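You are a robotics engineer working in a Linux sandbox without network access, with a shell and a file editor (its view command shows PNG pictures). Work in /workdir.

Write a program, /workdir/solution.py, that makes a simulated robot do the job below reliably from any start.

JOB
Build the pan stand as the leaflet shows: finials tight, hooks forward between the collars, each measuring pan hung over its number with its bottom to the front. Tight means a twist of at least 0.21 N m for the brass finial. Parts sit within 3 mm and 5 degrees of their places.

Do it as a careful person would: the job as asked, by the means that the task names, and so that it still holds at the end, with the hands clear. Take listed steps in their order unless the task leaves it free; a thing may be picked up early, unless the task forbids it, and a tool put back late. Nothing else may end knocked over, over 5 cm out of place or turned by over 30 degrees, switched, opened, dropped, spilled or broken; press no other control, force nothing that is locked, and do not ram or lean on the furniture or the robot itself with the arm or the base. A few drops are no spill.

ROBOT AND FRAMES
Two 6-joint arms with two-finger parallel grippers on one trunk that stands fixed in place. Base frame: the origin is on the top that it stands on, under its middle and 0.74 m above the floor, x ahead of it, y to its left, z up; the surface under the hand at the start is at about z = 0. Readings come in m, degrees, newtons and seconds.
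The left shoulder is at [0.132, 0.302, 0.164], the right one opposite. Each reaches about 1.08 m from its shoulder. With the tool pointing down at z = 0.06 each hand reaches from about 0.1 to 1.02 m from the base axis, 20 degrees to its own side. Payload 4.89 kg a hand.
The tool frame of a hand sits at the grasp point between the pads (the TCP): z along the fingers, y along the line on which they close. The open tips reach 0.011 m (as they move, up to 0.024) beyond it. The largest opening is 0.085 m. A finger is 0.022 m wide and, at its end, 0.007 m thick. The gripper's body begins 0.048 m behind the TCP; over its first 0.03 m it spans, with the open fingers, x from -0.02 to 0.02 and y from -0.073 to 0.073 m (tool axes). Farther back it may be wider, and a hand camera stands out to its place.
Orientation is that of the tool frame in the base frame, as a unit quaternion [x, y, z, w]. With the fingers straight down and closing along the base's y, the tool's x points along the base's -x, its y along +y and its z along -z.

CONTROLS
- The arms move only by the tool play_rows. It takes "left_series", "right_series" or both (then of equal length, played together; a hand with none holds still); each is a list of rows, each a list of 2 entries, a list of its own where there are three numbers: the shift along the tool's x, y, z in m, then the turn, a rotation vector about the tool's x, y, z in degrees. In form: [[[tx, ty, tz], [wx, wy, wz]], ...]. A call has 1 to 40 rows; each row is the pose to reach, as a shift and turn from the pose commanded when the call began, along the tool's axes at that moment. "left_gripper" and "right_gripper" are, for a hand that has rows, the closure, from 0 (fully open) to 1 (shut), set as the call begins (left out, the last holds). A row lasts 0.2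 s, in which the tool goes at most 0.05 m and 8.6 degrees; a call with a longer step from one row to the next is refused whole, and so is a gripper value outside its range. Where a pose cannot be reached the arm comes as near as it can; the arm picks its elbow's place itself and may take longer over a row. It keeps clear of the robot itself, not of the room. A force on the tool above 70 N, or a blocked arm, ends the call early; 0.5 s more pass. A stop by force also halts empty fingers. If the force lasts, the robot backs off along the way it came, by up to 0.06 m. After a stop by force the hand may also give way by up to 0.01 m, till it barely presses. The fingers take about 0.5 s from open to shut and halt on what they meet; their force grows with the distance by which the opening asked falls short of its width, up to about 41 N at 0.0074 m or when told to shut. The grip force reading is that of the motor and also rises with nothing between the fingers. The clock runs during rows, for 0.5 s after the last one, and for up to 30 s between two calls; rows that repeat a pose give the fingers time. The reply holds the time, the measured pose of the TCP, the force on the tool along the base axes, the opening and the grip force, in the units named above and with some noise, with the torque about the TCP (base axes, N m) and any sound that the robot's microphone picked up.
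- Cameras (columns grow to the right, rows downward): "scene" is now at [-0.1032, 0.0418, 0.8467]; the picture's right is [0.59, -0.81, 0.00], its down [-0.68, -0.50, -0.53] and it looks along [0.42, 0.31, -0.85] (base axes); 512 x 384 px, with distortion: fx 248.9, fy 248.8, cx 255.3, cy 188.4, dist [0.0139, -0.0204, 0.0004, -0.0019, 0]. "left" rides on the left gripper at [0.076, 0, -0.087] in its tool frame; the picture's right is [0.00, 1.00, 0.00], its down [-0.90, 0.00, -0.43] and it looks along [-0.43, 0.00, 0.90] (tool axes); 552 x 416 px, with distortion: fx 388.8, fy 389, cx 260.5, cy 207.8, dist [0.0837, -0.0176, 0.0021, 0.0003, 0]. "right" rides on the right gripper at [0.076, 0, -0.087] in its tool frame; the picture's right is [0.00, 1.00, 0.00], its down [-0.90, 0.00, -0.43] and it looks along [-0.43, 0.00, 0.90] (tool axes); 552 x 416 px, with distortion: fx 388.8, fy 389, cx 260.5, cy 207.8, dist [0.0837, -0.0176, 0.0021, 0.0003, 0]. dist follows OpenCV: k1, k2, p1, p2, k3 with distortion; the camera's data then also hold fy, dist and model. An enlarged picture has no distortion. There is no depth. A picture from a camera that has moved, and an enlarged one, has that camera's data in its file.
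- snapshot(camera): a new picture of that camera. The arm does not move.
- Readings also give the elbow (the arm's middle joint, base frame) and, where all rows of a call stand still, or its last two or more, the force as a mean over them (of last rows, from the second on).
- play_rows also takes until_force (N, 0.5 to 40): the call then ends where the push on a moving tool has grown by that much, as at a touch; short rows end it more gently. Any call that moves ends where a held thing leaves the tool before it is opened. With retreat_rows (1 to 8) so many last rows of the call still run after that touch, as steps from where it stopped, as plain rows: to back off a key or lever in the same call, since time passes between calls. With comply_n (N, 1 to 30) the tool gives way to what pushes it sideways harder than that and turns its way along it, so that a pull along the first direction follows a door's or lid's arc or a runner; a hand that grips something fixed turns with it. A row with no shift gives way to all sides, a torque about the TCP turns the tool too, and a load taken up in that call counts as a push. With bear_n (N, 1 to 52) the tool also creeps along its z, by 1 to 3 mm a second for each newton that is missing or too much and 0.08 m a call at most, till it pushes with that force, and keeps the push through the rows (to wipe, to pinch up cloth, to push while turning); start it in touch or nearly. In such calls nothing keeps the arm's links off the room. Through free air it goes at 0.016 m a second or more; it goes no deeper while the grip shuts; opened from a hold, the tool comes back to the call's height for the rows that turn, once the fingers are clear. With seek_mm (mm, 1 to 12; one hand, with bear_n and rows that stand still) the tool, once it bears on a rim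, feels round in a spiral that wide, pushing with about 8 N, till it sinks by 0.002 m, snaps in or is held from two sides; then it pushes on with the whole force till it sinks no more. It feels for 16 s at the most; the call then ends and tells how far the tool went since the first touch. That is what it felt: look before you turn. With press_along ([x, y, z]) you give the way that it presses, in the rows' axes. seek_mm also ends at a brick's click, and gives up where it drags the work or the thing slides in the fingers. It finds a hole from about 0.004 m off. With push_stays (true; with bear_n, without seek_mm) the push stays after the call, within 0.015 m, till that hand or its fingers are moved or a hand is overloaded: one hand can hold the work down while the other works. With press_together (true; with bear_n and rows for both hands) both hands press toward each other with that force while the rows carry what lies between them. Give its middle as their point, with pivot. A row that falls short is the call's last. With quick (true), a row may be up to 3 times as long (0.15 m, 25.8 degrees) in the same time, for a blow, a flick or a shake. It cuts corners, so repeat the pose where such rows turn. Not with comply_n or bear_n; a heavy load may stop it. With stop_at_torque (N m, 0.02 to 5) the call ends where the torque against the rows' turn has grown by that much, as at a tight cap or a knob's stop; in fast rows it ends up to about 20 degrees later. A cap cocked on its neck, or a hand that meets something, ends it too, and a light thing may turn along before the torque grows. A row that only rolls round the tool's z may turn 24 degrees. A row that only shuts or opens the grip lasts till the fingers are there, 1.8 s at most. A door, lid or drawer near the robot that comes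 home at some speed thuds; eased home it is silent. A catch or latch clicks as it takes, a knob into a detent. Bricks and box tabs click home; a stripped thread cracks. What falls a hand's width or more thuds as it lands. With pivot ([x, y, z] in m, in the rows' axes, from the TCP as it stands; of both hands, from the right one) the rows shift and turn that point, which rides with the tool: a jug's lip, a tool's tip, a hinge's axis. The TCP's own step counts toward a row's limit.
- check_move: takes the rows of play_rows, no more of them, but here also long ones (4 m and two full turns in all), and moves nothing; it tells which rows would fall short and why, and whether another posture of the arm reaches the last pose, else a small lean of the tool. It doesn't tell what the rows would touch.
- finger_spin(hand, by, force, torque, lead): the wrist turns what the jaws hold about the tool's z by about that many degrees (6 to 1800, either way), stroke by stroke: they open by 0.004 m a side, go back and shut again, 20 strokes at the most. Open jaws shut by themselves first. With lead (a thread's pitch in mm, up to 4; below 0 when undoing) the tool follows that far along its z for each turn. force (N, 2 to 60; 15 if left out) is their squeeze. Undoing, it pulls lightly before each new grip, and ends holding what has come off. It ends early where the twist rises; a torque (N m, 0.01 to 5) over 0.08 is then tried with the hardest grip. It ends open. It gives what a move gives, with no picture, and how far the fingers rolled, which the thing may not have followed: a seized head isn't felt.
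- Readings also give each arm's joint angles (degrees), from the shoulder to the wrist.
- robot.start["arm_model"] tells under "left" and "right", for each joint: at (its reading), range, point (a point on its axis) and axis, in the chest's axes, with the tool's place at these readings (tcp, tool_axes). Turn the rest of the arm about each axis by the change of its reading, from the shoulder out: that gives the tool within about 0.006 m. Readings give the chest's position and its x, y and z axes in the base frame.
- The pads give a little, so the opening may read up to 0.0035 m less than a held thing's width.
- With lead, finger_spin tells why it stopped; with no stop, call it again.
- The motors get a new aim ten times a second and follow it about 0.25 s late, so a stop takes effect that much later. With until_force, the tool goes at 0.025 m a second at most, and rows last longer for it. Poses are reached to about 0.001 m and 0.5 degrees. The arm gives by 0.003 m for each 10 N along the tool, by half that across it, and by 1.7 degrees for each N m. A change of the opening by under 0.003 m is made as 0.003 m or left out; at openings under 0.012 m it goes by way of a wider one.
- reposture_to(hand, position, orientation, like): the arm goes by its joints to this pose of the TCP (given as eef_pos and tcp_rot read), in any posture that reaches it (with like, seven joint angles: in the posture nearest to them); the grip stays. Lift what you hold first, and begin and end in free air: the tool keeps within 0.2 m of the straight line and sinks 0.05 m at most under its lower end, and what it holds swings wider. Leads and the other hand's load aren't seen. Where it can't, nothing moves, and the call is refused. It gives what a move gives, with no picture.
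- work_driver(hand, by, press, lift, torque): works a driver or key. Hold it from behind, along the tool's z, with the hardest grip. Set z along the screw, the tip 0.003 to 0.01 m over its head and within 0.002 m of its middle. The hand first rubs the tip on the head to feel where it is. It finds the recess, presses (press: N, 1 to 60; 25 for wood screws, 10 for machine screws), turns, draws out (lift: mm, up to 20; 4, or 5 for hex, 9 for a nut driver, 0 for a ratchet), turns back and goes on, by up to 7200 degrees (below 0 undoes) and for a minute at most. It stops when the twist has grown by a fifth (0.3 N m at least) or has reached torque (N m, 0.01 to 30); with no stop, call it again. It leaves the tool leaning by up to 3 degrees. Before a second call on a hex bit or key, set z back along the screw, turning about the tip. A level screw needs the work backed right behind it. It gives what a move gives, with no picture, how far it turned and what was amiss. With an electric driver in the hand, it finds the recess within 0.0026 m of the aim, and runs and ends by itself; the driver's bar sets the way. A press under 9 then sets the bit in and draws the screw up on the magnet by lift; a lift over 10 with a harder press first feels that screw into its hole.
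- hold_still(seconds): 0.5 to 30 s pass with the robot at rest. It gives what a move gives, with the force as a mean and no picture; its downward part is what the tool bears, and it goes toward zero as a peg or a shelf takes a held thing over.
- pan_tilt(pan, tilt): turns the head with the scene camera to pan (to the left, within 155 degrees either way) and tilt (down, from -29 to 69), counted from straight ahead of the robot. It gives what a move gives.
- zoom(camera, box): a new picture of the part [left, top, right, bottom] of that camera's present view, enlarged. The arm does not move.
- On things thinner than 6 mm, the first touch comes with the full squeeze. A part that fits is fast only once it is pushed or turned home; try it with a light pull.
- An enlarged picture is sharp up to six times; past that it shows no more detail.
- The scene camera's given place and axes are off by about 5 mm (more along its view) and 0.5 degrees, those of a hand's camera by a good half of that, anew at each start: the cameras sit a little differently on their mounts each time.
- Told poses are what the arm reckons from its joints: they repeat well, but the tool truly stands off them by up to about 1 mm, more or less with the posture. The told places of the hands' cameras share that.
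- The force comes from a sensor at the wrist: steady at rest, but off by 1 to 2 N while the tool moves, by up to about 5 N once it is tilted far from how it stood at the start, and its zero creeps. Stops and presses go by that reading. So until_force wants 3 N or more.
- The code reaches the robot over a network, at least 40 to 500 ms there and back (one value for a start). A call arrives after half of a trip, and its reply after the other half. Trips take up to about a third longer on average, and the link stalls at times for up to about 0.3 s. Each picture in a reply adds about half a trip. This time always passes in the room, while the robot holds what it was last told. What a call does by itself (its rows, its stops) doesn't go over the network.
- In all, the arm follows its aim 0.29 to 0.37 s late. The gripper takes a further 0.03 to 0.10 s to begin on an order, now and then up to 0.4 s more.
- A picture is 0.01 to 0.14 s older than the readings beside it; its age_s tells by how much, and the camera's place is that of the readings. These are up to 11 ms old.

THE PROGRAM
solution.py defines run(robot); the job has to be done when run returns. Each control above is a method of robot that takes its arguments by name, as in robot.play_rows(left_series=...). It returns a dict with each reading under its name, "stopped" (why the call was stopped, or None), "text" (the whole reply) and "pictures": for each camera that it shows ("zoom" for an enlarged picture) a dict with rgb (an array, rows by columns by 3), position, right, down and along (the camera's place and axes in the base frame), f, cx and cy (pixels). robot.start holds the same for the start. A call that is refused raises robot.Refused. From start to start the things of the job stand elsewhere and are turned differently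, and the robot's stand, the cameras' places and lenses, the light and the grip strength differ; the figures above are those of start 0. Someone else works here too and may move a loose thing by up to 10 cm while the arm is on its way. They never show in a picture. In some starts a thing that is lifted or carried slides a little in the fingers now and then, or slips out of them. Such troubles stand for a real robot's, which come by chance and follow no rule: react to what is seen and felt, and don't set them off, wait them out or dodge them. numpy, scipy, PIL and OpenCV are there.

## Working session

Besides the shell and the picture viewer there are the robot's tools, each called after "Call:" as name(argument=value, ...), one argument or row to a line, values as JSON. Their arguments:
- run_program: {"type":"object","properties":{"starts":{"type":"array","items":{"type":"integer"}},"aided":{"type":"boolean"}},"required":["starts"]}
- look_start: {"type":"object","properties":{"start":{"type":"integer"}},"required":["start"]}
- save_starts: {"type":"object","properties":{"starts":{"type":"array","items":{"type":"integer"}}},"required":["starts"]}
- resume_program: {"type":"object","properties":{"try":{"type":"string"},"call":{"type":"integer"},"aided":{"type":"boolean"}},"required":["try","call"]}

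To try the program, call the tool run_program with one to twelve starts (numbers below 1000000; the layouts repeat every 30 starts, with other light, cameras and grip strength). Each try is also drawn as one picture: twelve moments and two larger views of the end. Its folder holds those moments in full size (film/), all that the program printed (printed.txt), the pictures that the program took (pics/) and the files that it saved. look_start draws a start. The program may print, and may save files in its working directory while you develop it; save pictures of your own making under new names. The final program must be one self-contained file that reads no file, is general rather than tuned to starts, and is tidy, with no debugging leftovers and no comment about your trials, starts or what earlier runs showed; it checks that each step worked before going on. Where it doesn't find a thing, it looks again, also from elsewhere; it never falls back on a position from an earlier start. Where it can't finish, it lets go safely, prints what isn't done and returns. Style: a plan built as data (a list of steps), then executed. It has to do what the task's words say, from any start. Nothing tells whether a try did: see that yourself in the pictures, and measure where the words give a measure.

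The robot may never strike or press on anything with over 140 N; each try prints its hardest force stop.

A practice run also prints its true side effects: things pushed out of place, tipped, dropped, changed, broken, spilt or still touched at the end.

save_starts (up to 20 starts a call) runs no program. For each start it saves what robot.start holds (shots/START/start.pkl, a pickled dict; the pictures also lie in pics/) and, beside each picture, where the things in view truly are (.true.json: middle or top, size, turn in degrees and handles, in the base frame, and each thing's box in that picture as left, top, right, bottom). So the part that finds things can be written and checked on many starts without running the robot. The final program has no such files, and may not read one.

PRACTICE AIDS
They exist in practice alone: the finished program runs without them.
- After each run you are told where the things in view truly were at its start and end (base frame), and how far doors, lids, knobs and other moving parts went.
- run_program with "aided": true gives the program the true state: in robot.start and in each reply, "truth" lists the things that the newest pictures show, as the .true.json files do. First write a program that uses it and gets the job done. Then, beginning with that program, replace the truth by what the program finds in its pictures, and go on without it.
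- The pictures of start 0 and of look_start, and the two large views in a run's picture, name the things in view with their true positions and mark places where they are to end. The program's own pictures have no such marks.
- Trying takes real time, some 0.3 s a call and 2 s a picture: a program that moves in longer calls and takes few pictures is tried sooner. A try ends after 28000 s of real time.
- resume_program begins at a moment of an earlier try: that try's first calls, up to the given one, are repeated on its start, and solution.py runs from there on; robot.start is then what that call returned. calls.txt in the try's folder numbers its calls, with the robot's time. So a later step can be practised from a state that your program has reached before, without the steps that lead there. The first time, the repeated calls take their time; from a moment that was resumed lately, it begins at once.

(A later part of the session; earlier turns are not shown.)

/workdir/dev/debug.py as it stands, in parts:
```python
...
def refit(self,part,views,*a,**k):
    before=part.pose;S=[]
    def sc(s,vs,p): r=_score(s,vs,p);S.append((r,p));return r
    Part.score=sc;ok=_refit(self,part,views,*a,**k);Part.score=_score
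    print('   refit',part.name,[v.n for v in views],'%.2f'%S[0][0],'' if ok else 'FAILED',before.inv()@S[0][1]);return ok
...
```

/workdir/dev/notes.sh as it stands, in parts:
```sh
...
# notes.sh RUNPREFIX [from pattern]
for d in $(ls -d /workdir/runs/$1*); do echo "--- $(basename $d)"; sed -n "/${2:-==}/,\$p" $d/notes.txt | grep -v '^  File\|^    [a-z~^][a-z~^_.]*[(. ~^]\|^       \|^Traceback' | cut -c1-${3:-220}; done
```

Call:
run_program(
  starts=[150,151,152,153,154,155,156,157,158,159,160,161],
  aided=true,
)

```text
start 150: the program ran to its end; ended at 2161 s after 774 calls; force stops 0; side effects: none; picture: runs/039_start150/film.png
truly, at the start (base frame, m): limestone foot middle [0.297, 0.41, 0.024], turned 93.0 degrees; square brass post middle [0.299, 0.012, 0.123], turned 91.0 degrees; square brass post middle [0.297, 0.112, 0.123], turned 91.0 degrees; collared brass rail middle [0.488, 0.47, 0.027], turned -92.0 degrees; saddle hook middle [0.414, -0.008, 0.049], turned 91.0 degrees; saddle hook middle [0.413, 0.04, 0.049], turned 91.0 degrees; saddle hook middle [0.412, 0.088, 0.049], turned 91.0 degrees; saddle hook middle [0.411, 0.136, 0.049], turned 91.0 degrees; tiny measuring pan middle [0.298, 0.7, 0.024], turned -90.0 degrees; small measuring pan middle [0.456, 0.8, 0.026], turned -90.0 degrees; medium measuring pan middle [0.298, 0.8, 0.028], turned -90.0 degrees; large measuring pan middle [0.456, 0.7, 0.029], turned -90.0 degrees; brass finial middle [0.494, 0.015, 0.027], turned 91.0 degrees; brass finial middle [0.511, 0.099, 0.027], turned 2.0 degrees; pan board middle [0.375, 0.75, 0.006], turned 90.0 degrees; hook board middle [0.398, 0.063, 0.037], turned 91.0 degrees
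truly, at the end (base frame, m): limestone foot middle [0.352, 0.411, 0.024], turned 90.0 degrees; square brass post middle [0.351, 0.571, 0.132], turned 89.0 degrees; square brass post middle [0.353, 0.25, 0.132], turned -1.0 degrees; collared brass rail middle [0.352, 0.411, 0.228], turned -90.0 degrees; saddle hook middle [0.365, 0.519, 0.211], turned 90.0 degrees; saddle hook middle [0.365, 0.446, 0.211], turned 90.0 degrees; saddle hook middle [0.366, 0.376, 0.211], turned 90.0 degrees; saddle hook middle [0.366, 0.304, 0.211], turned 90.0 degrees; tiny measuring pan middle [0.373, 0.304, 0.143], turned -90.0 degrees; small measuring pan middle [0.374, 0.376, 0.139], turned -90.0 degrees; medium measuring pan middle [0.374, 0.446, 0.136], turned -90.0 degrees; large measuring pan middle [0.372, 0.519, 0.132], turned -90.0 degrees; brass finial middle [0.353, 0.25, 0.25], turned 71.0 degrees; rail board middle [0.475, 0.424, 0.009], turned 86.0 degrees; pan board middle [0.375, 0.75, 0.006], turned 90.0 degrees
solution.py:1422: UserWarning: Gimbal lock detected. Setting third angle to zero since it is not possible to uniquely determine all angles.
  hint = self.move(part, *plan) if plan else self.fetch(part)
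80 ml pan | The pan stand is built.
END clock 2160 real 1752 calls 774 pics 261

start 151: the program ran to its end; ended at 1671 s after 694 calls; force stops 0; side effects: none; picture: runs/039_start151/film.png
truly, at the start (base frame, m): limestone foot middle [0.29, 0.423, 0.024], turned 90.0 degrees; square brass post middle [0.285, 0.035, 0.123], turned 90.0 degrees; square brass post middle [0.285, 0.135, 0.123], turned 90.0 degrees; collared brass rail middle [0.463, 0.393, 0.026], turned 76.0 degrees; saddle hook middle [0.399, 0.013, 0.049], turned 90.0 degrees; saddle hook middle [0.399, 0.061, 0.049], turned 90.0 degrees; saddle hook middle [0.399, 0.109, 0.049], turned 90.0 degrees; saddle hook middle [0.399, 0.157, 0.049], turned 90.0 degrees; tiny measuring pan middle [0.298, 0.7, 0.024], turned -90.0 degrees; small measuring pan middle [0.456, 0.8, 0.026], turned -90.0 degrees; medium measuring pan middle [0.298, 0.8, 0.028], turned -90.0 degrees; large measuring pan middle [0.456, 0.7, 0.029], turned -90.0 degrees; brass finial middle [0.48, 0.035, 0.027], turned 90.0 degrees; brass finial middle [0.479, 0.146, 0.027], turned -44.0 degrees; hook board middle [0.385, 0.085, 0.037], turned 90.0 degrees; pan board middle [0.375, 0.75, 0.006], turned 90.0 degrees
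truly, at the end (base frame, m): limestone foot middle [0.346, 0.423, 0.024], turned 91.0 degrees; square brass post middle [0.342, 0.583, 0.132], turned 90.0 degrees; square brass post middle [0.351, 0.263, 0.132], turned 90.0 degrees; collared brass rail middle [0.347, 0.423, 0.228], turned 92.0 degrees; saddle hook middle [0.357, 0.532, 0.211], turned 92.0 degrees; saddle hook middle [0.359, 0.459, 0.211], turned 92.0 degrees; saddle hook middle [0.363, 0.314, 0.211], turned 92.0 degrees; tiny measuring pan middle [0.371, 0.314, 0.143], turned -88.0 degrees; small measuring pan middle [0.369, 0.388, 0.139], turned -88.0 degrees; medium measuring pan middle [0.367, 0.459, 0.136], turned -88.0 degrees; large measuring pan middle [0.364, 0.532, 0.132], turned -89.0 degrees; brass finial middle [0.351, 0.263, 0.25], turned 66.0 degrees; rail board middle [0.48, 0.425, 0.009], turned 90.0 degrees; pan board middle [0.375, 0.75, 0.006], turned 90.0 degrees
80 ml pan | The pan stand is built.
END clock 1670 real 1376 calls 694 pics 228

start 152: the program ran to its end; ended at 1455 s after 655 calls; force stops 0; side effects: none; picture: runs/039_start152/film.png
truly, at the start (base frame, m): limestone foot middle [0.281, 0.524, 0.024], turned 97.0 degrees; square brass post middle [0.287, 0.134, 0.123], turned 90.0 degrees; square brass post middle [0.286, 0.234, 0.123], turned 90.0 degrees; collared brass rail middle [0.47, 0.52, 0.025], turned 90.0 degrees; saddle hook middle [0.401, 0.112, 0.049], turned 90.0 degrees; saddle hook middle [0.401, 0.16, 0.049], turned 90.0 degrees; saddle hook middle [0.401, 0.208, 0.049], turned 90.0 degrees; saddle hook middle [0.4, 0.256, 0.049], turned 90.0 degrees; tiny measuring pan middle [0.298, 0.8, 0.024], turned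 -90.0 degrees; small measuring pan middle [0.456, 0.9, 0.026], turned -90.0 degrees; large measuring pan middle [0.456, 0.8, 0.029], turned -90.0 degrees; brass finial middle [0.493, 0.146, 0.027], turned 14.0 degrees; brass finial middle [0.481, 0.235, 0.027], turned 90.0 degrees; rail board middle [0.47, 0.52, 0.009], turned 90.0 degrees; hook board middle [0.386, 0.184, 0.037], turned 90.0 degrees; pan board middle [0.375, 0.85, 0.006], turned 90.0 degrees
truly, at the end (base frame, m): limestone foot middle [0.338, 0.524, 0.024], turned 97.0 degrees; square brass post middle [0.318, 0.683, 0.132], turned 96.0 degrees; square brass post middle [0.359, 0.365, 0.132], turned 96.0 degrees; collared brass rail middle [0.339, 0.524, 0.228], turned 98.0 degrees; saddle hook middle [0.337, 0.633, 0.211], turned 98.0 degrees; saddle hook middle [0.347, 0.562, 0.211], turned 98.0 degrees; saddle hook middle [0.366, 0.417, 0.211], turned 98.0 degrees; tiny measuring pan middle [0.374, 0.418, 0.143], turned -82.0 degrees; small measuring pan middle [0.364, 0.49, 0.139], turned -82.0 degrees; medium measuring pan middle [0.354, 0.563, 0.136], turned -82.0 degrees; large measuring pan middle [0.345, 0.634, 0.132], turned -82.0 degrees; brass finial middle [0.36, 0.365, 0.25], turned -11.0 degrees; brass finial middle [0.318, 0.683, 0.25], turned 65.0 degrees; rail board middle [0.47, 0.52, 0.009], turned 90.0 degrees; pan board middle [0.375, 0.85, 0.006], turned 90.0 degrees; pan stand leaflet middle [0.03, 0.807, 0.133], turned 99.0 degrees
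80 ml pan | The pan stand is built.
END clock 1455 real 1277 calls 655 pics 233

start 153: the program ran to its end; ended at 1889 s after 752 calls; force stops 0; side effects: none; picture: runs/039_start153/film.png
truly, at the start (base frame, m): limestone foot middle [0.302, 0.508, 0.024], turned 88.0 degrees; square brass post middle [0.303, 0.116, 0.123], turned 87.0 degrees; square brass post middle [0.307, 0.216, 0.123], turned 87.0 degrees; collared brass rail middle [0.478, 0.487, 0.024], turned 65.0 degrees; saddle hook middle [0.416, 0.089, 0.049], turned 87.0 degrees; saddle hook middle [0.42, 0.185, 0.049], turned 87.0 degrees; saddle hook middle [0.422, 0.233, 0.049], turned 87.0 degrees; small measuring pan middle [0.456, 0.9, 0.026], turned -90.0 degrees; large measuring pan middle [0.456, 0.8, 0.029], turned -90.0 degrees; brass finial middle [0.497, 0.108, 0.027], turned 87.0 degrees; brass finial middle [0.482, 0.211, 0.027], turned 87.0 degrees; rail board middle [0.463, 0.519, 0.009], turned 93.0 degrees
truly, at the end (base frame, m): limestone foot middle [0.344, 0.508, 0.024], turned 94.0 degrees; square brass post middle [0.333, 0.668, 0.132], turned 92.0 degrees; square brass post middle [0.356, 0.348, 0.132], turned 93.0 degrees; collared brass rail middle [0.345, 0.508, 0.228], turned 94.0 degrees; saddle hook middle [0.35, 0.616, 0.211], turned 94.0 degrees; saddle hook middle [0.355, 0.545, 0.211], turned 94.0 degrees; tiny measuring pan middle [0.373, 0.402, 0.143], turned -86.0 degrees; small measuring pan middle [0.369, 0.472, 0.139], turned -86.0 degrees; medium measuring pan middle [0.363, 0.545, 0.136], turned -86.0 degrees; large measuring pan middle [0.359, 0.617, 0.133], turned -86.0 degrees; brass finial middle [0.356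, 0.348, 0.25], turned 56.0 degrees; brass finial middle [0.333, 0.668, 0.25], turned 55.0 degrees; rail board middle [0.463, 0.519, 0.009], turned 93.0 degrees; pan board middle [0.375, 0.85, 0.006], turned 90.0 degrees; pan stand leaflet middle [0.07, 0.846, 0.133], turned 83.0 degrees
80 ml pan | The pan stand is built.
END clock 1889 real 1579 calls 752 pics 244

start 154: the program ran to its end; ended at 1521 s after 663 calls; force stops 0; side effects: none; picture: runs/039_start154/film.png
truly, at the start (base frame, m): limestone foot middle [0.299, 0.421, 0.024], turned 91.0 degrees; square brass post middle [0.292, 0.013, 0.123], turned 90.0 degrees; square brass post middle [0.292, 0.113, 0.123], turned 90.0 degrees; collared brass rail middle [0.446, 0.486, 0.025], turned -103.0 degrees; saddle hook middle [0.406, -0.009, 0.049], turned 90.0 degrees; saddle hook middle [0.407, 0.039, 0.049], turned 90.0 degrees; saddle hook middle [0.407, 0.087, 0.049], turned 90.0 degrees; saddle hook middle [0.407, 0.135, 0.049], turned 90.0 degrees; large measuring pan middle [0.458, 0.698, 0.029], turned -92.0 degrees; brass finial middle [0.495, 0.03, 0.027], turned 156.0 degrees; brass finial middle [0.476, 0.124, 0.027], turned 44.0 degrees; hook board middle [0.392, 0.063, 0.037], turned 90.0 degrees; rail board middle [0.46, 0.418, 0.009], turned 88.0 degrees; pan board middle [0.379, 0.752, 0.006], turned 88.0 degrees
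truly, at the end (base frame, m): limestone foot middle [0.34, 0.412, 0.024], turned 92.0 degrees; square brass post middle [0.335, 0.571, 0.132], turned 90.0 degrees; square brass post middle [0.345, 0.252, 0.132], turned 90.0 degrees; collared brass rail middle [0.34, 0.411, 0.228], turned -88.0 degrees; saddle hook middle [0.35, 0.519, 0.211], turned 92.0 degrees; saddle hook middle [0.352, 0.446, 0.211], turned 92.0 degrees; saddle hook middle [0.356, 0.302, 0.211], turned 92.0 degrees; tiny measuring pan middle [0.364, 0.302, 0.143], turned -88.0 degrees; small measuring pan middle [0.362, 0.375, 0.139], turned -88.0 degrees; medium measuring pan middle [0.36, 0.446, 0.136], turned -88.0 degrees; large measuring pan middle [0.359, 0.519, 0.133], turned -88.0 degrees; brass finial middle [0.345, 0.251, 0.25], turned 120.0 degrees; rail board middle [0.462, 0.418, 0.009], turned 87.0 degrees; pan board middle [0.379, 0.752, 0.006], turned 88.0 degrees; pan stand leaflet middle [0.029, 0.764, 0.133], turned 102.0 degrees
80 ml pan | The pan stand is built.
END clock 1521 real 1271 calls 663 pics 223

start 155: the program ran to its end; ended at 1985 s after 806 calls; force stops 0; side effects: ps pan0 is still touched; picture: runs/039_start155/film.png
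truly, at the start (base frame, m): limestone foot middle [0.286, 0.417, 0.024], turned 94.0 degrees; square brass post middle [0.297, 0.022, 0.123], turned 95.0 degrees; square brass post middle [0.289, 0.122, 0.123], turned 95.0 degrees; collared brass rail middle [0.418, 0.451, 0.009], turned 90.0 degrees; saddle hook middle [0.413, 0.01, 0.049], turned 95.0 degrees; saddle hook middle [0.409, 0.058, 0.049], turned 95.0 degrees; saddle hook middle [0.405, 0.106, 0.049], turned 95.0 degrees; saddle hook middle [0.401, 0.154, 0.049], turned 95.0 degrees; small measuring pan middle [0.456, 0.8, 0.026], turned -90.0 degrees; large measuring pan middle [0.456, 0.7, 0.029], turned -90.0 degrees; brass finial middle [0.492, 0.039, 0.027], turned 95.0 degrees; brass finial middle [0.483, 0.138, 0.027], turned 95.0 degrees; hook board middle [0.393, 0.081, 0.037], turned 95.0 degrees; rail board middle [0.47, 0.42, 0.009], turned 90.0 degrees; pan board middle [0.375, 0.75, 0.006], turned 90.0 degrees
truly, at the end (base frame, m): limestone foot middle [0.341, 0.416, 0.024], turned 95.0 degrees; square brass post middle [0.354, 0.256, 0.132], turned 93.0 degrees; collared brass rail middle [0.342, 0.416, 0.228], turned 95.0 degrees; saddle hook middle [0.41, 0.058, 0.049], turned 94.0 degrees; saddle hook middle [0.366, 0.308, 0.211], turned 95.0 degrees; tiny measuring pan middle [0.376, 0.308, 0.144], turned -85.0 degrees; brass finial middle [0.355, 0.256, 0.25], turned 70.0 degrees; rail board middle [0.47, 0.42, 0.009], turned 90.0 degrees; hook board middle [0.393, 0.081, 0.037], turned 95.0 degrees
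solution.py:1422: UserWarning: Gimbal lock detected. Setting third angle to zero since it is not possible to uniquely determine all angles.
  hint = self.move(part, *plan) if plan else self.fetch(part)
25 ml pan |    TIME CAP
END clock 1984 real 1900 calls 806 pics 205

start 156: the program ran to its end; ended at 1640 s after 677 calls; force stops 0; side effects: none; picture: runs/039_start156/film.png
truly, at the start (base frame, m): limestone foot middle [0.297, 0.464, 0.024], turned 92.0 degrees; square brass post middle [0.298, 0.065, 0.123], turned 95.0 degrees; square brass post middle [0.29, 0.164, 0.123], turned 95.0 degrees; collared brass rail middle [0.451, 0.494, 0.024], turned -102.0 degrees; saddle hook middle [0.414, 0.052, 0.049], turned 95.0 degrees; saddle hook middle [0.41, 0.1, 0.049], turned 95.0 degrees; saddle hook middle [0.406, 0.148, 0.049], turned 95.0 degrees; saddle hook middle [0.402, 0.195, 0.049], turned 95.0 degrees; tiny measuring pan middle [0.298, 0.75, 0.024], turned -90.0 degrees; small measuring pan middle [0.456, 0.85, 0.026], turned -90.0 degrees; medium measuring pan middle [0.298, 0.85, 0.028], turned -90.0 degrees; large measuring pan middle [0.456, 0.75, 0.029], turned -90.0 degrees; brass finial middle [0.492, 0.08, 0.027], turned 95.0 degrees; brass finial middle [0.484, 0.18, 0.027], turned 95.0 degrees; hook board middle [0.394, 0.122, 0.037], turned 95.0 degrees; rail board middle [0.474, 0.472, 0.009], turned 91.0 degrees
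truly, at the end (base frame, m): limestone foot middle [0.354, 0.464, 0.024], turned 93.0 degrees; square brass post middle [0.347, 0.623, 0.132], turned 91.0 degrees; square brass post middle [0.361, 0.304, 0.132], turned 91.0 degrees; collared brass rail middle [0.354, 0.464, 0.228], turned -87.0 degrees; saddle hook middle [0.362, 0.572, 0.211], turned 93.0 degrees; saddle hook middle [0.366, 0.499, 0.211], turned 93.0 degrees; saddle hook middle [0.373, 0.356, 0.211], turned 93.0 degrees; tiny measuring pan middle [0.381, 0.356, 0.143], turned -87.0 degrees; small measuring pan middle [0.379, 0.429, 0.139], turned -87.0 degrees; medium measuring pan middle [0.374, 0.5, 0.136], turned -87.0 degrees; large measuring pan middle [0.372, 0.572, 0.133], turned -87.0 degrees; brass finial middle [0.362, 0.305, 0.25], turned 67.0 degrees; brass finial middle [0.347, 0.623, 0.25], turned 81.0 degrees; rail board middle [0.474, 0.472, 0.009], turned 91.0 degrees; pan board middle [0.375, 0.8, 0.006], turned 90.0 degrees; pan stand leaflet middle [0.049, 0.803, 0.133], turned 88.0 degrees
solution.py:1422: UserWarning: Gimbal lock detected. Setting third angle to zero since it is not possible to uniquely determine all angles.
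  hint = self.move(part, *plan) if plan else self.fetch(part)
80 ml pan | The pan stand is built.
END clock 1640 real 1472 calls 677 pics 231

start 157: the program ran to its end; ended at 1960 s after 684 calls; force stops 0; side effects: none; picture: runs/039_start157/film.png
truly, at the start (base frame, m): limestone foot middle [0.215, 0.462, 0.024], turned 92.0 degrees; square brass post middle [0.263, 0.066, 0.123], turned 88.0 degrees; square brass post middle [0.267, 0.166, 0.123], turned 88.0 degrees; collared brass rail middle [0.425, 0.469, 0.025], turned 84.0 degrees; saddle hook middle [0.377, 0.04, 0.049], turned 88.0 degrees; saddle hook middle [0.378, 0.088, 0.049], turned 88.0 degrees; saddle hook middle [0.38, 0.136, 0.049], turned 88.0 degrees; saddle hook middle [0.382, 0.184, 0.049], turned 88.0 degrees; small measuring pan middle [0.407, 0.851, 0.026], turned -87.0 degrees; large measuring pan middle [0.413, 0.751, 0.029], turned -87.0 degrees; brass finial middle [0.458, 0.059, 0.027], turned 88.0 degrees; brass finial middle [0.462, 0.159, 0.027], turned 88.0 degrees; rail board middle [0.425, 0.469, 0.009], turned 84.0 degrees; hook board middle [0.365, 0.112, 0.037], turned 88.0 degrees; pan board middle [0.329, 0.797, 0.006], turned 93.0 degrees
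truly, at the end (base frame, m): limestone foot middle [0.3, 0.459, 0.024], turned 89.0 degrees; square brass post middle [0.302, 0.619, 0.132], turned 88.0 degrees; square brass post middle [0.299, 0.299, 0.132], turned 88.0 degrees; collared brass rail middle [0.301, 0.459, 0.228], turned 89.0 degrees; saddle hook middle [0.376, 0.04, 0.049], turned 88.0 degrees; saddle hook middle [0.313, 0.352, 0.211], turned 89.0 degrees; tiny measuring pan middle [0.321, 0.351, 0.143], turned -90.0 degrees; medium measuring pan middle [0.377, 0.792, 0.034], turned -117.0 degrees; large measuring pan middle [0.369, 0.787, 0.029], turned -89.0 degrees; brass finial middle [0.299, 0.299, 0.25], turned 52.0 degrees; brass finial middle [0.303, 0.619, 0.25], turned 59.0 degrees; pan board middle [0.329, 0.797, 0.006], turned 93.0 degrees; rail board middle [0.425, 0.469, 0.009], turned 84.0 degrees; teal t-shirt middle [0.205, 1.098, 0.022], its own corners (two of the hem, then the upper outer ends) [[0.182, 1.149, 0.003], [0.211, 1.094, 0.002], [0.143, 1.066, 0.001], [0.32, 1.142, 0.001]], the middle of its top edge [0.24, 1.053, 0.002], 22% lying open
60 ml pan |    TIME CAP
END clock 1960 real 1906 calls 684 pics 244

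start 158: the program ran to its end; ended at 1931 s after 600 calls; force stops 0; side effects: none; picture: runs/039_start158/film.png
truly, at the start (base frame, m): limestone foot middle [0.279, 0.408, 0.024], turned 88.0 degrees; square brass post middle [0.288, 0.012, 0.123], turned 88.0 degrees; square brass post middle [0.291, 0.112, 0.123], turned 88.0 degrees; collared brass rail middle [0.445, 0.446, 0.027], turned 104.0 degrees; saddle hook middle [0.401, -0.014, 0.049], turned 88.0 degrees; saddle hook middle [0.403, 0.034, 0.049], turned 88.0 degrees; saddle hook middle [0.404, 0.082, 0.049], turned 88.0 degrees; saddle hook middle [0.406, 0.13, 0.049], turned 88.0 degrees; tiny measuring pan middle [0.298, 0.7, 0.024], turned -90.0 degrees; small measuring pan middle [0.456, 0.8, 0.026], turned -90.0 degrees; medium measuring pan middle [0.298, 0.8, 0.028], turned -90.0 degrees; large measuring pan middle [0.456, 0.7, 0.029], turned -90.0 degrees; brass finial middle [0.483, 0.006, 0.027], turned 88.0 degrees; brass finial middle [0.486, 0.106, 0.027], turned 88.0 degrees; hook board middle [0.389, 0.059, 0.037], turned 88.0 degrees; pan board middle [0.375, 0.75, 0.006], turned 90.0 degrees
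truly, at the end (base frame, m): limestone foot middle [0.343, 0.396, 0.024], turned 89.0 degrees; square brass post middle [0.34, 0.236, 0.132], turned 88.0 degrees; collared brass rail middle [0.342, 0.396, 0.228], turned 89.0 degrees; saddle hook middle [0.399, -0.025, 0.049], turned 88.0 degrees; saddle hook middle [0.4, 0.022, 0.049], turned 89.0 degrees; saddle hook middle [0.356, 0.359, 0.212], turned 89.0 degrees; saddle hook middle [0.355, 0.289, 0.212], turned 89.0 degrees; brass finial middle [0.34, 0.236, 0.25], turned 60.0 degrees; pan board middle [0.375, 0.75, 0.006], turned 90.0 degrees
hook 4 |    TIME CAP
END clock 1931 real 1914 calls 600 pics 200

start 159: the program ran to its end; ended at 1614 s after 687 calls; force stops 0; side effects: none; picture: runs/039_start159/film.png
truly, at the start (base frame, m): limestone foot middle [0.299, 0.471, 0.024], turned 93.0 degrees; square brass post middle [0.309, 0.077, 0.123], turned 84.0 degrees; square brass post middle [0.32, 0.176, 0.123], turned 84.0 degrees; collared brass rail middle [0.481, 0.451, 0.027], turned 80.0 degrees; saddle hook middle [0.421, 0.043, 0.049], turned 84.0 degrees; saddle hook middle [0.426, 0.091, 0.049], turned 84.0 degrees; saddle hook middle [0.431, 0.139, 0.049], turned 84.0 degrees; saddle hook middle [0.436, 0.186, 0.049], turned 84.0 degrees; tiny measuring pan middle [0.303, 0.755, 0.024], turned -90.0 degrees; small measuring pan middle [0.461, 0.856, 0.026], turned -90.0 degrees; medium measuring pan middle [0.303, 0.855, 0.028], turned -90.0 degrees; large measuring pan middle [0.461, 0.756, 0.029], turned -90.0 degrees; brass finial middle [0.517, 0.039, 0.027], turned 74.0 degrees; brass finial middle [0.528, 0.166, 0.027], turned 112.0 degrees;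 hook board middle [0.414, 0.116, 0.037], turned 84.0 degrees; rail board middle [0.499, 0.476, 0.009], turned 83.0 degrees
truly, at the end (base frame, m): limestone foot middle [0.356, 0.471, 0.024], turned 93.0 degrees; square brass post middle [0.348, 0.631, 0.132], turned 91.0 degrees; square brass post middle [0.364, 0.311, 0.132], turned 92.0 degrees; collared brass rail middle [0.356, 0.471, 0.228], turned 93.0 degrees; saddle hook middle [0.364, 0.58, 0.211], turned 93.0 degrees; saddle hook middle [0.368, 0.507, 0.211], turned 93.0 degrees; saddle hook middle [0.375, 0.364, 0.211], turned 93.0 degrees; tiny measuring pan middle [0.383, 0.365, 0.143], turned -87.0 degrees; small measuring pan middle [0.38, 0.437, 0.139], turned -87.0 degrees; medium measuring pan middle [0.376, 0.507, 0.136], turned -87.0 degrees; large measuring pan middle [0.373, 0.581, 0.133], turned -87.0 degrees; brass finial middle [0.364, 0.311, 0.25], turned 45.0 degrees; brass finial middle [0.348, 0.631, 0.25], turned 82.0 degrees; rail board middle [0.5, 0.476, 0.009], turned 83.0 degrees; pan board middle [0.38, 0.805, 0.006], turned 90.0 degrees; pan stand leaflet middle [0.068, 0.757, 0.133], turned 90.0 degrees
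solution.py:1422: UserWarning: Gimbal lock detected. Setting third angle to zero since it is not possible to uniquely determine all angles.
  hint = self.move(part, *plan) if plan else self.fetch(part)
80 ml pan | The pan stand is built.
END clock 1613 real 1421 calls 687 pics 235

start 160: the program ran to its end; ended at 1201 s after 523 calls; force stops 0; side effects: none; picture: runs/039_start160/film.png
truly, at the start (base frame, m): limestone foot middle [0.293, 0.409, 0.024], turned 86.0 degrees; square brass post middle [0.285, 0.035, 0.123], turned 90.0 degrees; square brass post middle [0.285, 0.135, 0.123], turned 90.0 degrees; collared brass rail middle [0.435, 0.485, 0.022], turned -83.0 degrees; saddle hook middle [0.399, 0.013, 0.049], turned 90.0 degrees; saddle hook middle [0.399, 0.061, 0.049], turned 90.0 degrees; saddle hook middle [0.399, 0.109, 0.049], turned 90.0 degrees; saddle hook middle [0.399, 0.157, 0.049], turned 90.0 degrees; tiny measuring pan middle [0.298, 0.7, 0.024], turned -90.0 degrees; large measuring pan middle [0.456, 0.7, 0.029], turned -90.0 degrees; brass finial middle [0.48, 0.035, 0.027], turned 90.0 degrees; brass finial middle [0.48, 0.135, 0.027], turned 90.0 degrees; hook board middle [0.385, 0.085, 0.037], turned 90.0 degrees; rail board middle [0.47, 0.42, 0.009], turned 90.0 degrees; pan board middle [0.375, 0.75, 0.006], turned 90.0 degrees
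truly, at the end (base frame, m): limestone foot middle [0.35, 0.406, 0.024], turned 89.0 degrees; square brass post middle [0.353, 0.566, 0.132], turned 88.0 degrees; square brass post middle [0.347, 0.246, 0.132], turned 87.0 degrees; collared brass rail middle [0.351, 0.406, 0.228], turned -91.0 degrees; saddle hook middle [0.366, 0.513, 0.211], turned 89.0 degrees; saddle hook middle [0.364, 0.442, 0.211], turned 89.0 degrees; saddle hook middle [0.363, 0.37, 0.211], turned 89.0 degrees; saddle hook middle [0.362, 0.297, 0.211], turned 89.0 degrees; tiny measuring pan middle [0.371, 0.297, 0.143], turned -91.0 degrees; small measuring pan middle [0.372, 0.37, 0.139], turned -91.0 degrees; medium measuring pan middle [0.373, 0.442, 0.136], turned -91.0 degrees; large measuring pan middle [0.374, 0.513, 0.133], turned -91.0 degrees; brass finial middle [0.347, 0.246, 0.25], turned 64.0 degrees; rail board middle [0.47, 0.42, 0.009], turned 90.0 degrees; pan board middle [0.375, 0.75, 0.006], turned 90.0 degrees
80 ml pan | The pan stand is built.
END clock 1201 real 1073 calls 523 pics 181

start 161: the program ran to its end; ended at 1521 s after 594 calls; force stops 0; side effects: none; picture: runs/039_start161/film.png
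truly, at the start (base frame, m): limestone foot middle [0.259, 0.57, 0.024], turned 91.0 degrees; square brass post middle [0.228, 0.18, 0.123], turned 85.0 degrees; square brass post middle [0.237, 0.28, 0.123], turned 85.0 degrees; collared brass rail middle [0.454, 0.574, 0.02], turned 66.0 degrees; saddle hook middle [0.341, 0.149, 0.049], turned 85.0 degrees; saddle hook middle [0.345, 0.196, 0.049], turned 85.0 degrees; saddle hook middle [0.349, 0.244, 0.049], turned 85.0 degrees; saddle hook middle [0.353, 0.292, 0.049], turned 85.0 degrees; brass finial middle [0.423, 0.164, 0.027], turned 85.0 degrees; brass finial middle [0.431, 0.263, 0.027], turned 85.0 degrees; hook board middle [0.332, 0.222, 0.037], turned 85.0 degrees; rail board middle [0.42, 0.57, 0.009], turned 90.0 degrees
truly, at the end (base frame, m): limestone foot middle [0.285, 0.548, 0.024], turned 100.0 degrees; square brass post middle [0.259, 0.705, 0.132], turned 98.0 degrees; square brass post middle [0.312, 0.39, 0.132], turned 98.0 degrees; collared brass rail middle [0.285, 0.548, 0.228], turned 100.0 degrees; saddle hook middle [0.292, 0.587, 0.211], turned 100.0 degrees; saddle hook middle [0.304, 0.514, 0.211], turned 100.0 degrees; saddle hook middle [0.23, 0.43, 0.021], turned 102.0 degrees; tiny measuring pan middle [0.324, 0.446, 0.143], turned -80.0 degrees; small measuring pan middle [0.312, 0.516, 0.139], turned -80.0 degrees; medium measuring pan middle [0.299, 0.588, 0.136], turned -81.0 degrees; large measuring pan middle [0.408, 0.854, 0.029], turned -93.0 degrees; brass finial middle [0.259, 0.706, 0.25], turned 47.0 degrees; rail board middle [0.42, 0.57, 0.009], turned 90.0 degrees; pan board middle [0.329, 0.908, 0.006], turned 87.0 degrees; hook board middle [0.331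, 0.222, 0.037], turned 85.0 degrees
80 ml pan | Not done: hook 4, 80 ml pan
END clock 1520 real 1282 calls 594 pics 198
```

```bash
cd /workdir; cat > dev/rec.sh <<'EOF'
#!/bin/bash
# rec.sh RUNPREFIX : the lines that tell about troubles and recovery
for d in $(ls -d /workdir/runs/$1*); do echo "--- $(basename $d)"; grep -v '^== \|^   refit.*[0-9]  \[\|^   spot\|^   short\|^   inspect\|^   seen\|^   width\|^   spun\|^   peck\|^   foot\|^   rail\|finger_spin\|: touch$\|has slipped\|heard: \|left the tool' $d/notes.txt | python3 -c "
import sys,re
out=[]
for l in sys.stdin:
    l=l.rstrip()
    m=re.match(r'   change \[ *(\S+) +(\S+) .*\] (\S+)',l)
    if m:
        s=' (%.0f %.0f)%s'%(float(m[1])*1000,float(m[2])*1000,m[3]) if float(m[3])>5 else ''
        if out and out[-1].startswith('  ch'): out[-1]+=s
        else: out.append('  ch'+s)
        continue
    if l.startswith('   changes'): out[-1]+=' |'+l[10:${2:-90}];continue
    l=re.sub(r'(SLIP .*) hand .* part (\[.*?\]) mm .* from.*',r'\1 at \2',l)
    l=re.sub(r'(study .*?) \[(.*?)\] \[(\d+).*?\] (\S+) .* up (\[.*?\]) mid',r'\1 [\2] v\3 \4 up\5',l)
    l=re.sub(r'(move .*?) \[.* tool (\[.*?\]) mm (\[.*?\]) deg to (\[.*?\]) mm (\[.*?\]) deg tool .*',r'\1 \2\3 to \4\5',l)
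    l=re.sub(r'(-?\d+)\.\d*(?=[ \]])',lambda m:m[0] if m[1] in('0','-0','1','-1') else m[1],l)
    out.append(re.sub(r' +',' ',l)[:170])
print('\n'.join(out))"; done
EOF
chmod +x dev/rec.sh; for s in 150 151 152 153 154 156 159 160; do dev/rec.sh 039_start$s 10 | grep -v 'TRUE$^' | sed 's/ TRUE.*//' | cut -c1-130; done
```

```text
--- 039_start150
 SLIP post 1 at [364 281 94]
  ch (336 100)317.4 (150 806)5.5 |
 study post 1 [336 101 20] v31 0.66 up[ 1. -0.01 0.01] [345 102 19]
 move left post 1 [344 107 38][ 89 -0. 179] to [ 484 -181 8 ][-30 -90 0.]
 study post 1 [345 102 19] v35 0.70 up[1. 0.01 0.01] [345 102 19]
 move left post 1 [345 103 43 ][ 89 -0. -179] to [ 484 -181 8 ][-30 -90 0.]
 study post 1 [345 102 19] v39 0.76 up[1. 0.01 0.01] [345 102 19]
 move left post 1 [344 76 40 ][ 89 -0. -179] to [554 -72 8 ][ 30 -90 0.]
 study post 1 [345 102 19] v43 0.71 up[1. 0.02 0.01] [345 102 20]
 move left post 1 [345 110 43][ 89 -0. -178] to [ 484 -181 8 ][-30 -90 0.]
rail: the holes of the rail are not to be made out
  ch (164 808)8.1 |
 study rail [164 808 20] v99 -0.04 up[-0.28 0.89 0.36] [120 787 13]
 study rail [488 469 26] v102 0.60 up[-0.02 0. 1. ] [488 470 26]
 move left rail [486 404 41][-92 0. 178] to [474 424 25 ][ -3 -90 0. ]
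 SLIP finial 2 at [511 99 62]
  ch |
 study finial 2 [510 99 28] v144 0.89 up[ 0.01 -0.01 1. ] [511 99 27]
 SLIP finial 2 at [470 482 61]
  ch (480 392)83.5 (155 606)5.8 |
 study finial 2 [480 392 20] v157 0.81 up[ 0. -0.01 1. ] [481 392 27]
 move left finial 2 [487 391 36][178 -11 180 ] to [488 24 12 ][0. 0. 0.]
 SLIP 60 ml pan at [474 520 102]
  ch (405 612)185.9 (371 358)16.6 (467 512)13.7 (148 650)6.1 |
 study 60 ml pan [405 612 20] v242 0.54 up[0.31 0.32 0.9 ] [402 612 35]
The pan stand is built.
--- 039_start151
 move left rail [447 330 41][ 75 -0. 179] to [479 424 25 ][-0. 0. 0.]
 move left finial 2 [482 145 38][180 0. 180] to [475 45 12 ][0. 0. 0.]
 SLIP finial 2 at [347 584 257]
  ch (502 586)28.5 |
 study finial 2 [502 585 20] v107 0.45 up[ 0.61 0.62 -0.49] [502 584 23]
 move left finial 2 [507 584 45][ 156 0. -175] to [461 45 30][ 0. -60 180]
 study finial 2 [476 45 23] v111 0.49 up[ 0.87 -0.02 -0.49] [476 44 22]
 move left finial 2 [499 44 36][ 3 43 -178] to [475 45 12 ][0. 0. 0.]
 study finial 2 [476 44 22] v115 0.47 up[-0.32 0.82 -0.48] [468 43 22]
 move left finial 2 [490 49 36][ 19 43 -177] to [475 45 12 ][0. 0. 0.]
 study finial 2 [468 43 22] v119 0.47 up[ 0.87 0.01 -0.49] [462 40 22]
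 move left finial 2 [484 43 36][ 12 43 -177] to [475 45 12 ][0. 0. 0.]
 study finial 2 [462 40 22] v123 0.44 up[-0.69 0.52 -0.5 ] [452 37 22]
 move left finial 2 [462 42 37][ 14 50 169] to [475 45 12 ][0. 0. 0.]
 SLIP 40 ml pan at [445 398 91]
  ch (425 344)70.5 |
 study 40 ml pan [425 344 20] v199 0.56 up[-0.07 -0.52 -0.85] [425 324 21]
 move left 40 ml pan [449 352 30 ][ 169 -65 -177] to [465 789 49][177 6 -39]
The pan stand is built.
--- 039_start152
rail: the holes of the rail are not to be made out
  ch (436 602)9.4 |
 study rail [436 602 20] v75 0.48 up[0.03 0. 1. ] [470 593 23]
rail: the holes of the rail are not to be made out
  ch |
 study rail [471 521 24] v100 0.61 up[-0.03 0. 1. ] [470 521 24]
 move left finial 2 [483 236 37][-150 -11 180] to [477 145 12 ][0. 0. 0.]
 SLIP finial 2 at [494 343 62]
  ch (501 257)51.6 |
 study finial 2 [501 257 20] v142 0.80 up[0.01 0. 1. ] [499 253 27]
 move left finial 2 [501 254 37][-147 -11 180 ] to [477 145 12 ][0. 0. 0.]
The pan stand is built.
--- 039_start153
 move left rail [478 488 39][ 64 -0. -179] to [462 519 25 ][3 0. 0. ]
 move left finial 2 [484 213 37][-150 -11 180] to [493 118 12 ][0. 0. 0.]
 SLIP finial 2 at [497 198 64]
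  ch (496 142)55.9 |
 study finial 2 [495 142 20] v105 0.08 up[-0. -0. 1.] [493 116 28]
 study finial 2 [493 118 28] v108 0.08 up[-0.01 -0. 1. ] [494 121 28]
 study finial 2 [330 668 251] v111 0.19 up[-0.1 -0.02 0.99] [324 665 252]
 study finial 2 [496 141 28] v114 0.08 up[-0. -0. 1.] [493 120 27]
finial 2: the finial 2 is not to be found
  ch (467 202)17.1 |
 study finial 2 [467 202 20] v125 0.75 up[-0. -0. 1.] [474 206 27]
 move left finial 2 [476 207 36][-149 -11 180 ] to [493 118 12 ][0. 0. 0.]
 SLIP hook 3 at [444 483 114]
  ch (338 486)58.3 |
 study hook 3 [338 486 20] v158 0.50 up[-0.79 0.04 -0.61] [336 486 34]
 move left hook 3 [347 488 56][ 89 10 -152] to [468 -50 9][ 63 23 105]
 study hook 3 [336 486 34] v162 0.54 up[-0.79 -0.01 -0.61] [314 489 35]
 move left hook 3 [325 494 55][ 86 21 -152 ] to [468 -50 9][ 63 23 105]
 study hook 3 [314 489 35] v166 0.47 up[-0.99 -0.02 -0.16] [291 496 23]
 move left hook 3 [322 489 41][ 164 -65 -177] to [507 112 55][77 26 39 ]
 study hook 3 [493 118 34] v170 0.45 up[-0.8 0. -0.61] [509 131 25]
 move left hook 3 [521 137 36 ][-129 -54 170] to [478 -39 6][90 0. 90]
 study hook 3 [454 -28 7] v174 0.61 up[ 0. 1. -0.03] [453 -28 7]
 move left hook 3 [489 -39 22][-179 -55 179] to [406 186 75 ][177 0. 0. ]
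The pan stand is built.
--- 039_start154
 move left rail [460 548 43][ 77 -0. -179] to [460 417 25 ][-2 0. 0. ]
 SLIP finial 1 at [456 210 141 ]
  ch (467 204)62.3 |
 study finial 1 [467 204 20] v95 0.82 up[0. 0. 1.] [467 204 15]
 move left finial 1 [468 205 33][-148 -11 180 ] to [482 22 12 ][0. 0. 0.]
 SLIP finial 2 at [335 571 256]
  ch (417 420)39.6 |
 study finial 2 [417 421 20] v120 0.53 up[-0.01 0.52 0.85] [412 417 17]
 move left finial 2 [415 415 45][-162 -21 175 ] to [482 22 12 ][0. 0. 0.]
 SLIP finial 2 at [419 419 10]
  ch |
 study finial 2 [412 417 17] v132 0.66 up[0.59 0.02 0.81] [413 416 16]
 move left finial 2 [414 415 44][-166 -21 177 ] to [482 22 12 ][0. 0. 0.]
The pan stand is built.
--- 039_start156
clearing the site: the holes of the rail are not to be made out
  ch (153 844)11.9 |
 study rail [153 844 20] v28 -0.01 up[-0.02 0.56 0.83] [200 810 -17]
 study rail [452 493 23] v31 0.66 up[1. 0.07 0.01] [451 493 23]
 move left rail [437 430 37][-102 0. 179] to [473 471 25 ][ 0.95 -90 0. ]
 SLIP post 2 at [383 495 94]
  ch (347 378)101.5 (279 60)44.7 (221 506)44.8 |
 study post 2 [347 379 20] v68 0.01 up[-0.3 0.95 0.02] [306 371 15]
 study post 2 [279 60 20] v71 0.39 up[ 0.31 0.95 -0. ] [270 99 24]
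 study post 2 [221 507 20] v74 0.22 up[0.19 0.98 0. ] [264 544 27]
 study post 2 [298 64 121] v77 0.23 up[-0.2 -0.03 0.98] [294 61 121]
 study post 2 [346 624 130] v80 0.22 up[-0.68 0.48 0.55] [349 603 147]
 refit post 2 [83] 0.25 FAILED [ 0.9 2 -0.1] mm [1.03 3 0.09] deg
post 2: the post 2 is not where it was
  ch (313 500)213.4 (150 678)12.4 (160 889)8.4 |
 study post 2 [313 500 20] v90 0.78 up[0.01 1. 0. ] [309 506 28]
 move left post 2 [312 502 47][ 126 -0. -179] to [493 -67 8 ][ 0. -90 0.]
 move left finial 2 [486 181 37][-150 -11 180] to [486 89 12 ][0. 0. 0.]
80 ml pan: the ring of the 80 ml pan does not go over the wire
The pan stand is built.
--- 039_start159
rail: the holes of the rail are not to be made out
  ch (179 797)18.7 |
 study rail [179 797 20] v75 0.03 up[-0.21 0.73 0.65] [160 747 21]
 study rail [482 450 27] v78 0.63 up[0.03 0. 1. ] [482 450 26]
 move left rail [471 386 42][ 80 -0. -178] to [500 475 25 ][173 -90 0. ]
 SLIP hook 1 at [478 152 139]
  ch (464 80)57.8 (400 108)6.4 (403 183)5.7 |
 study hook 1 [465 80 20] v155 0.53 up[0.82 0.04 0.56] [466 80 25]
 move left hook 1 [476 89 43][ 94 20 -157] to [531 124 18][90 0. 90]
 SLIP hook 1 at [440 84 40]
  ch (485 63)39.2 (174 895)16.6 (171 639)7.6 |
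 study hook 1 [485 63 20] v165 0.52 up[0.82 0. 0.57] [484 65 24]
 move left hook 1 [482 65 34][ 76 -0. -177] to [411 92 75 ][-5 0. 0. ]
 SLIP 25 ml pan at [445 371 140]
  ch (465 319)109.7 (194 858)27.5 (171 698)19.1 |
 study 25 ml pan [465 319 20] v197 0.56 up[-0.1 -0.99 0.07] [475 319 28]
 move left 25 ml pan [453 341 41][-97 -42 158] to [407 820 36][-150 0. 0.]
The pan stand is built.
--- 039_start160
 move left rail [443 420 39 ][ 97 -0. -179] to [470 419 25 ][-0.1 0. 0. ]
The pan stand is built.
```

```bash
cd /workdir; for s in 155 157 158 161; do dev/rec.sh 039_start$s 10 | cut -c1-150; done
```

```text
--- 039_start155
 move left rail [418 450 26][ -89 0. -179 ] to [470 419 25 ][ 0.04 -90 0. ]
 study rail [418 451 8] v26 0.67 up[-0.01 -0. 1. ] [419 451 8] TRUE(418 451 9 t90)
 move left rail [419 385 27 ][-89 0. 179] to [470 419 25 ][ 0.04 -90 0. ]
 study rail [419 451 8] v30 0.71 up[ 1. -0. -0.] [418 451 8] TRUE(418 451 9 t90)
 move left rail [418 450 26][ 90 -0. 179 ] to [470 419 25 ][ 0.04 -90 0. ]
 study rail [418 451 8] v34 0.67 up[-0.01 -0. 1. ] [418 451 8] TRUE(418 451 9 t90)
 move left rail [419 386 26][ 90 -0. -179] to [470 419 25 ][ 0.04 -90 0. ]
 study rail [418 451 8] v38 0.66 up[0. 0. 1.] [418 451 7] TRUE(418 451 9 t90)
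clearing the site: the rail is not on its board
 move left rail [418 451 32][-89 0. 179] to [470 419 25 ][ 0.04 -90 0. ]
rail: the rail does not go onto the studs
 SLIP finial 2 at [442 528 62 ]
  ch (484 524)62.6 |
 study finial 2 [484 524 20] v136 0.77 up[0.01 0. 1. ] [484 523 27] TRUE(484 523 27 t0)
 move left finial 2 [487 524 40][-147 -11 180 ] to [486 48 12 ][0. 0. 0.]
 SLIP hook 2 at [395 56 108]
  ch (370 125)5.5 |
 study hook 2 [370 125 20] v177 0.17 up[ 1. -0.08 0.01] [386 107 42] TRUE(410 58 49 t0)
 study hook 2 [408 58 51] v180 0.66 up[-0.98 -0.12 0.13] [394 36 50] TRUE(413 10 49 t0) TRUE(410 58 49 t0)
hook 3: there is no room to take the hook 2
hook 4: there is no room to take the hook 2
hook 4: there is no room to take the hook 2
hook 4: there is no room to take the hook 2
hook 4: there is no room to take the hook 2
hook 4: there is no room to take the hook 2
hook 4: there is no room to take the hook 2
 TIME CAP
--- 039_start157
rail: the holes of the rail are not to be made out
  ch |
 study rail [425 468 23] v75 0.59 up[ 0. -0. 1.] [425 468 24] TRUE(425 469 25 t0)
 SLIP finial 1 at [458 59 51]
  ch (458 70)7.6 |
 study finial 1 [458 70 20] v107 0.87 up[-0. -0. 1.] [458 62 27] TRUE(458 61 27 t0) TRUE(462 159 27 t0)
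 SLIP hook 4 at [367 183 112]
  ch |
 study hook 4 [379 184 51] v140 0.56 up[ 0.01 -0.02 1. ] [380 184 50] TRUE(378 88 49 t0) TRUE(380 136 49 t0) TRUE(382 184 49 t0)
 SLIP hook 1 at [361 41 108]
  ch (352 102)7.1 |
 study hook 1 [351 102 20] v175 0.19 up[-0.87 0.5 0. ] [357 94 36] TRUE(376 40 49 t0)
 study hook 1 [374 40 51] v178 0.70 up[-0.12 0.1 0.99] [360 32 47] TRUE(376 40 49 t0)
hook 4: there is no room to take the hook 1
hook 4: there is no room to take the hook 1
hook 4: there is no room to take the hook 1
hook 4: there is no room to take the hook 1
hook 4: there is no room to take the hook 1
 SLIP 40 ml pan at [439 852 90]
  ch (374 808)263.5 (430 867)42.0 (308 784)6.3 (314 368)6.5 |
 study 40 ml pan [374 807 20] v208 0.19 up[0. 0.01 1. ] [360 790 26] TRUE(394 852 26 t180) TRUE(366 790 29 t180)
 study 40 ml pan [430 867 20] v211 0.56 up[0. 0.01 1. ] [394 852 26] TRUE(394 852 26 t180)
 SLIP 60 ml pan at [394 496 137]
  ch (456 438)218.2 (369 795)23.1 (319 448)9.5 |
 study 60 ml pan [456 438 20] v237 0.55 up[ 0. 0. -1.] [449 437 16] TRUE(449 437 16 t0)
 move left 60 ml pan [485 438 31][ 52 22 -179] to [358 782 37][ 0. 10 90]
 study 60 ml pan [390 799 32] v241 0.54 up[ 0.09 0.11 -0.99] [377 792 34] TRUE(377 792 34 t7) TRUE(369 787 29 t180)
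 move left 60 ml pan [400 782 58][-37 54 168 ] to [329 761 53][ 90 -40 0.]
 TIME CAP
--- 039_start158
 refit finial 1 [0, 1, 3, 4] 0.00 FAILED [-0.9 -1.7 0. ] mm [0. 0. 0.] deg
 move left rail [460 383 42 ][ 104 -0. -178] to [443 418 25 ][-1.15 0. 0. ]
 SLIP post 2 at [356 525 95]
  ch (507 478)121.5 (270 9)40.2 |
 study post 2 [507 478 20] v58 0.85 up[ 0.02 -0.97 -0.23] [513 466 26] TRUE(516 466 25 t103)
 SLIP hook 4 at [441 142 115]
  ch (440 131)52.0 |
 study hook 4 [441 131 20] v127 0.54 up[-0.84 -0. -0.55] [428 129 24] TRUE(404 82 49 t0) TRUE(426 129 24 t127)
 move left hook 4 [436 143 35][-87 -65 155] to [ 482 -142 6][90 0. 90]
 study hook 4 [428 129 24] v131 0.63 up[-0.81 -0.01 -0.58] [419 118 25] TRUE(397 70 49 t0) TRUE(417 117 24 t127)
 move left hook 4 [443 118 40][ 179 -11 -179 ] to [501 4 24][103 48 120]
 study hook 4 [477 16 24] v135 0.65 up[-0. 1. 0.03] [475 10 19] TRUE(396 -26 49 t0) TRUE(396 22 49 t0) TRUE(397 70 49 t0) TRUE(472 12 19 t90)
 move left hook 4 [509 -0.3 34][-177 -55 -179] to [390 131 75 ][178 0. 0. ]
 refit hook 3 [147] 0.15 FAILED [ 0.7 -0.5 0. ] mm [ 0.15 -0.03 0.01] deg
hook 2: the hook 3 is not where it was
  ch (279 93)68.9 (280 -6)56.3 (352 159)77.0 (486 161)62.4 |
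 study hook 3 [279 93 20] v154 -0.02 up[ 0.71 -0.08 -0.7 ] [296 101 19]
 study hook 3 [280 -6 20] v157 0.30 up[-0.92 0.27 -0.28] [255 -15 17]
 study hook 3 [352 159 20] v160 0.09 up[-0.88 0.03 -0.47] [369 162 7]
 study hook 3 [486 161 20] v163 0.26 up[0.65 0.46 0.6 ] [494 166 23]
 study hook 3 [401 83 51] v166 0.60 up[0.01 0.03 1. ] [399 70 50] TRUE(400 22 49 t0) TRUE(401 70 49 t0)
 refit hook 2 [177] 0.16 FAILED [0.9 0.3 0. ] mm [0.39 0.22 0.02] deg
hook 3: the hook 2 is not where it was
  ch (368 68)7.1 |
 study hook 2 [368 68 20] v184 0.39 up[ 0.95 0.07 -0.32] [381 46 43] TRUE(400 22 49 t0)
 study hook 2 [400 35 51] v187 0.82 up[-0.62 -0.12 0.77] [383 44 40] TRUE(399 -25 49 t0) TRUE(400 22 49 t0)
hook 3: there is no room to take the hook 2
 refit hook 1 [190] 0.17 FAILED [1.6 1.1 0. ] mm [0.22 0.15 0.01] deg
hook 3: the hook 1 is not where it was
  ch |
 study hook 1 [398 -13 51] v197 0.65 up[-0.63 -0.12 0.77] [382 -3 41] TRUE(399 -25 49 t0) TRUE(400 22 49 t0)
hook 3: there is no room to take the hook 1
hook 3: there is no room to take the hook 2
hook 3: there is no room to take the hook 2
hook 4: there is no room to take the hook 2
hook 4: there is no room to take the hook 2
hook 4: there is no room to take the hook 2
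hook 4: there is no room to take the hook 2
 TIME CAP
--- 039_start161
 move left rail [427 513 42][ 65 -0. -178] to [420 569 25 ][-0.27 0. 0. ]
 SLIP finial 1 at [313 388 257]
  ch (516 437)52.9 |
 study finial 1 [516 437 20] v89 0.82 up[-0.01 0. 1. ] [520 435 15] TRUE(520 436 15 t0)
 move left finial 2 [433 261 37][-180 -11 180] to [417 173 12 ][0. 0. 0.]
 SLIP finial 2 at [283 717 262]
  ch (368 717)70.4 |
 study finial 2 [367 717 20] v112 0.79 up[ 0. -0.01 1. ] [367 716 15] TRUE(367 717 15 t0)
 move left finial 2 [371 719 24][-150 -33 180 ] to [417 173 12 ][0. 0. 0.]
 SLIP hook 4 at [321 453 275 ]
  ch (230 430)60.1 (316 293)5.3 |
 study hook 4 [229 430 20] v137 0.49 up[-0.99 -0.01 -0.15] [232 430 23] TRUE(230 430 21 t100)
hook 1: there is no room to take the hook 4
hook 4: there is no room to take the hook 4
hook 4: there is no room to take the hook 4
hook 4: there is no room to take the hook 4
hook 4: there is no room to take the hook 4
hook 4: there is no room to take the hook 4
hook 4: there is no room to take the hook 4
80 ml pan: there is no hook for it
80 ml pan: there is no hook for it
80 ml pan: there is no hook for it
80 ml pan: there is no hook for it
80 ml pan: there is no hook for it
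80 ml pan: there is no hook for it
Not done: hook 4, 80 ml pan
```

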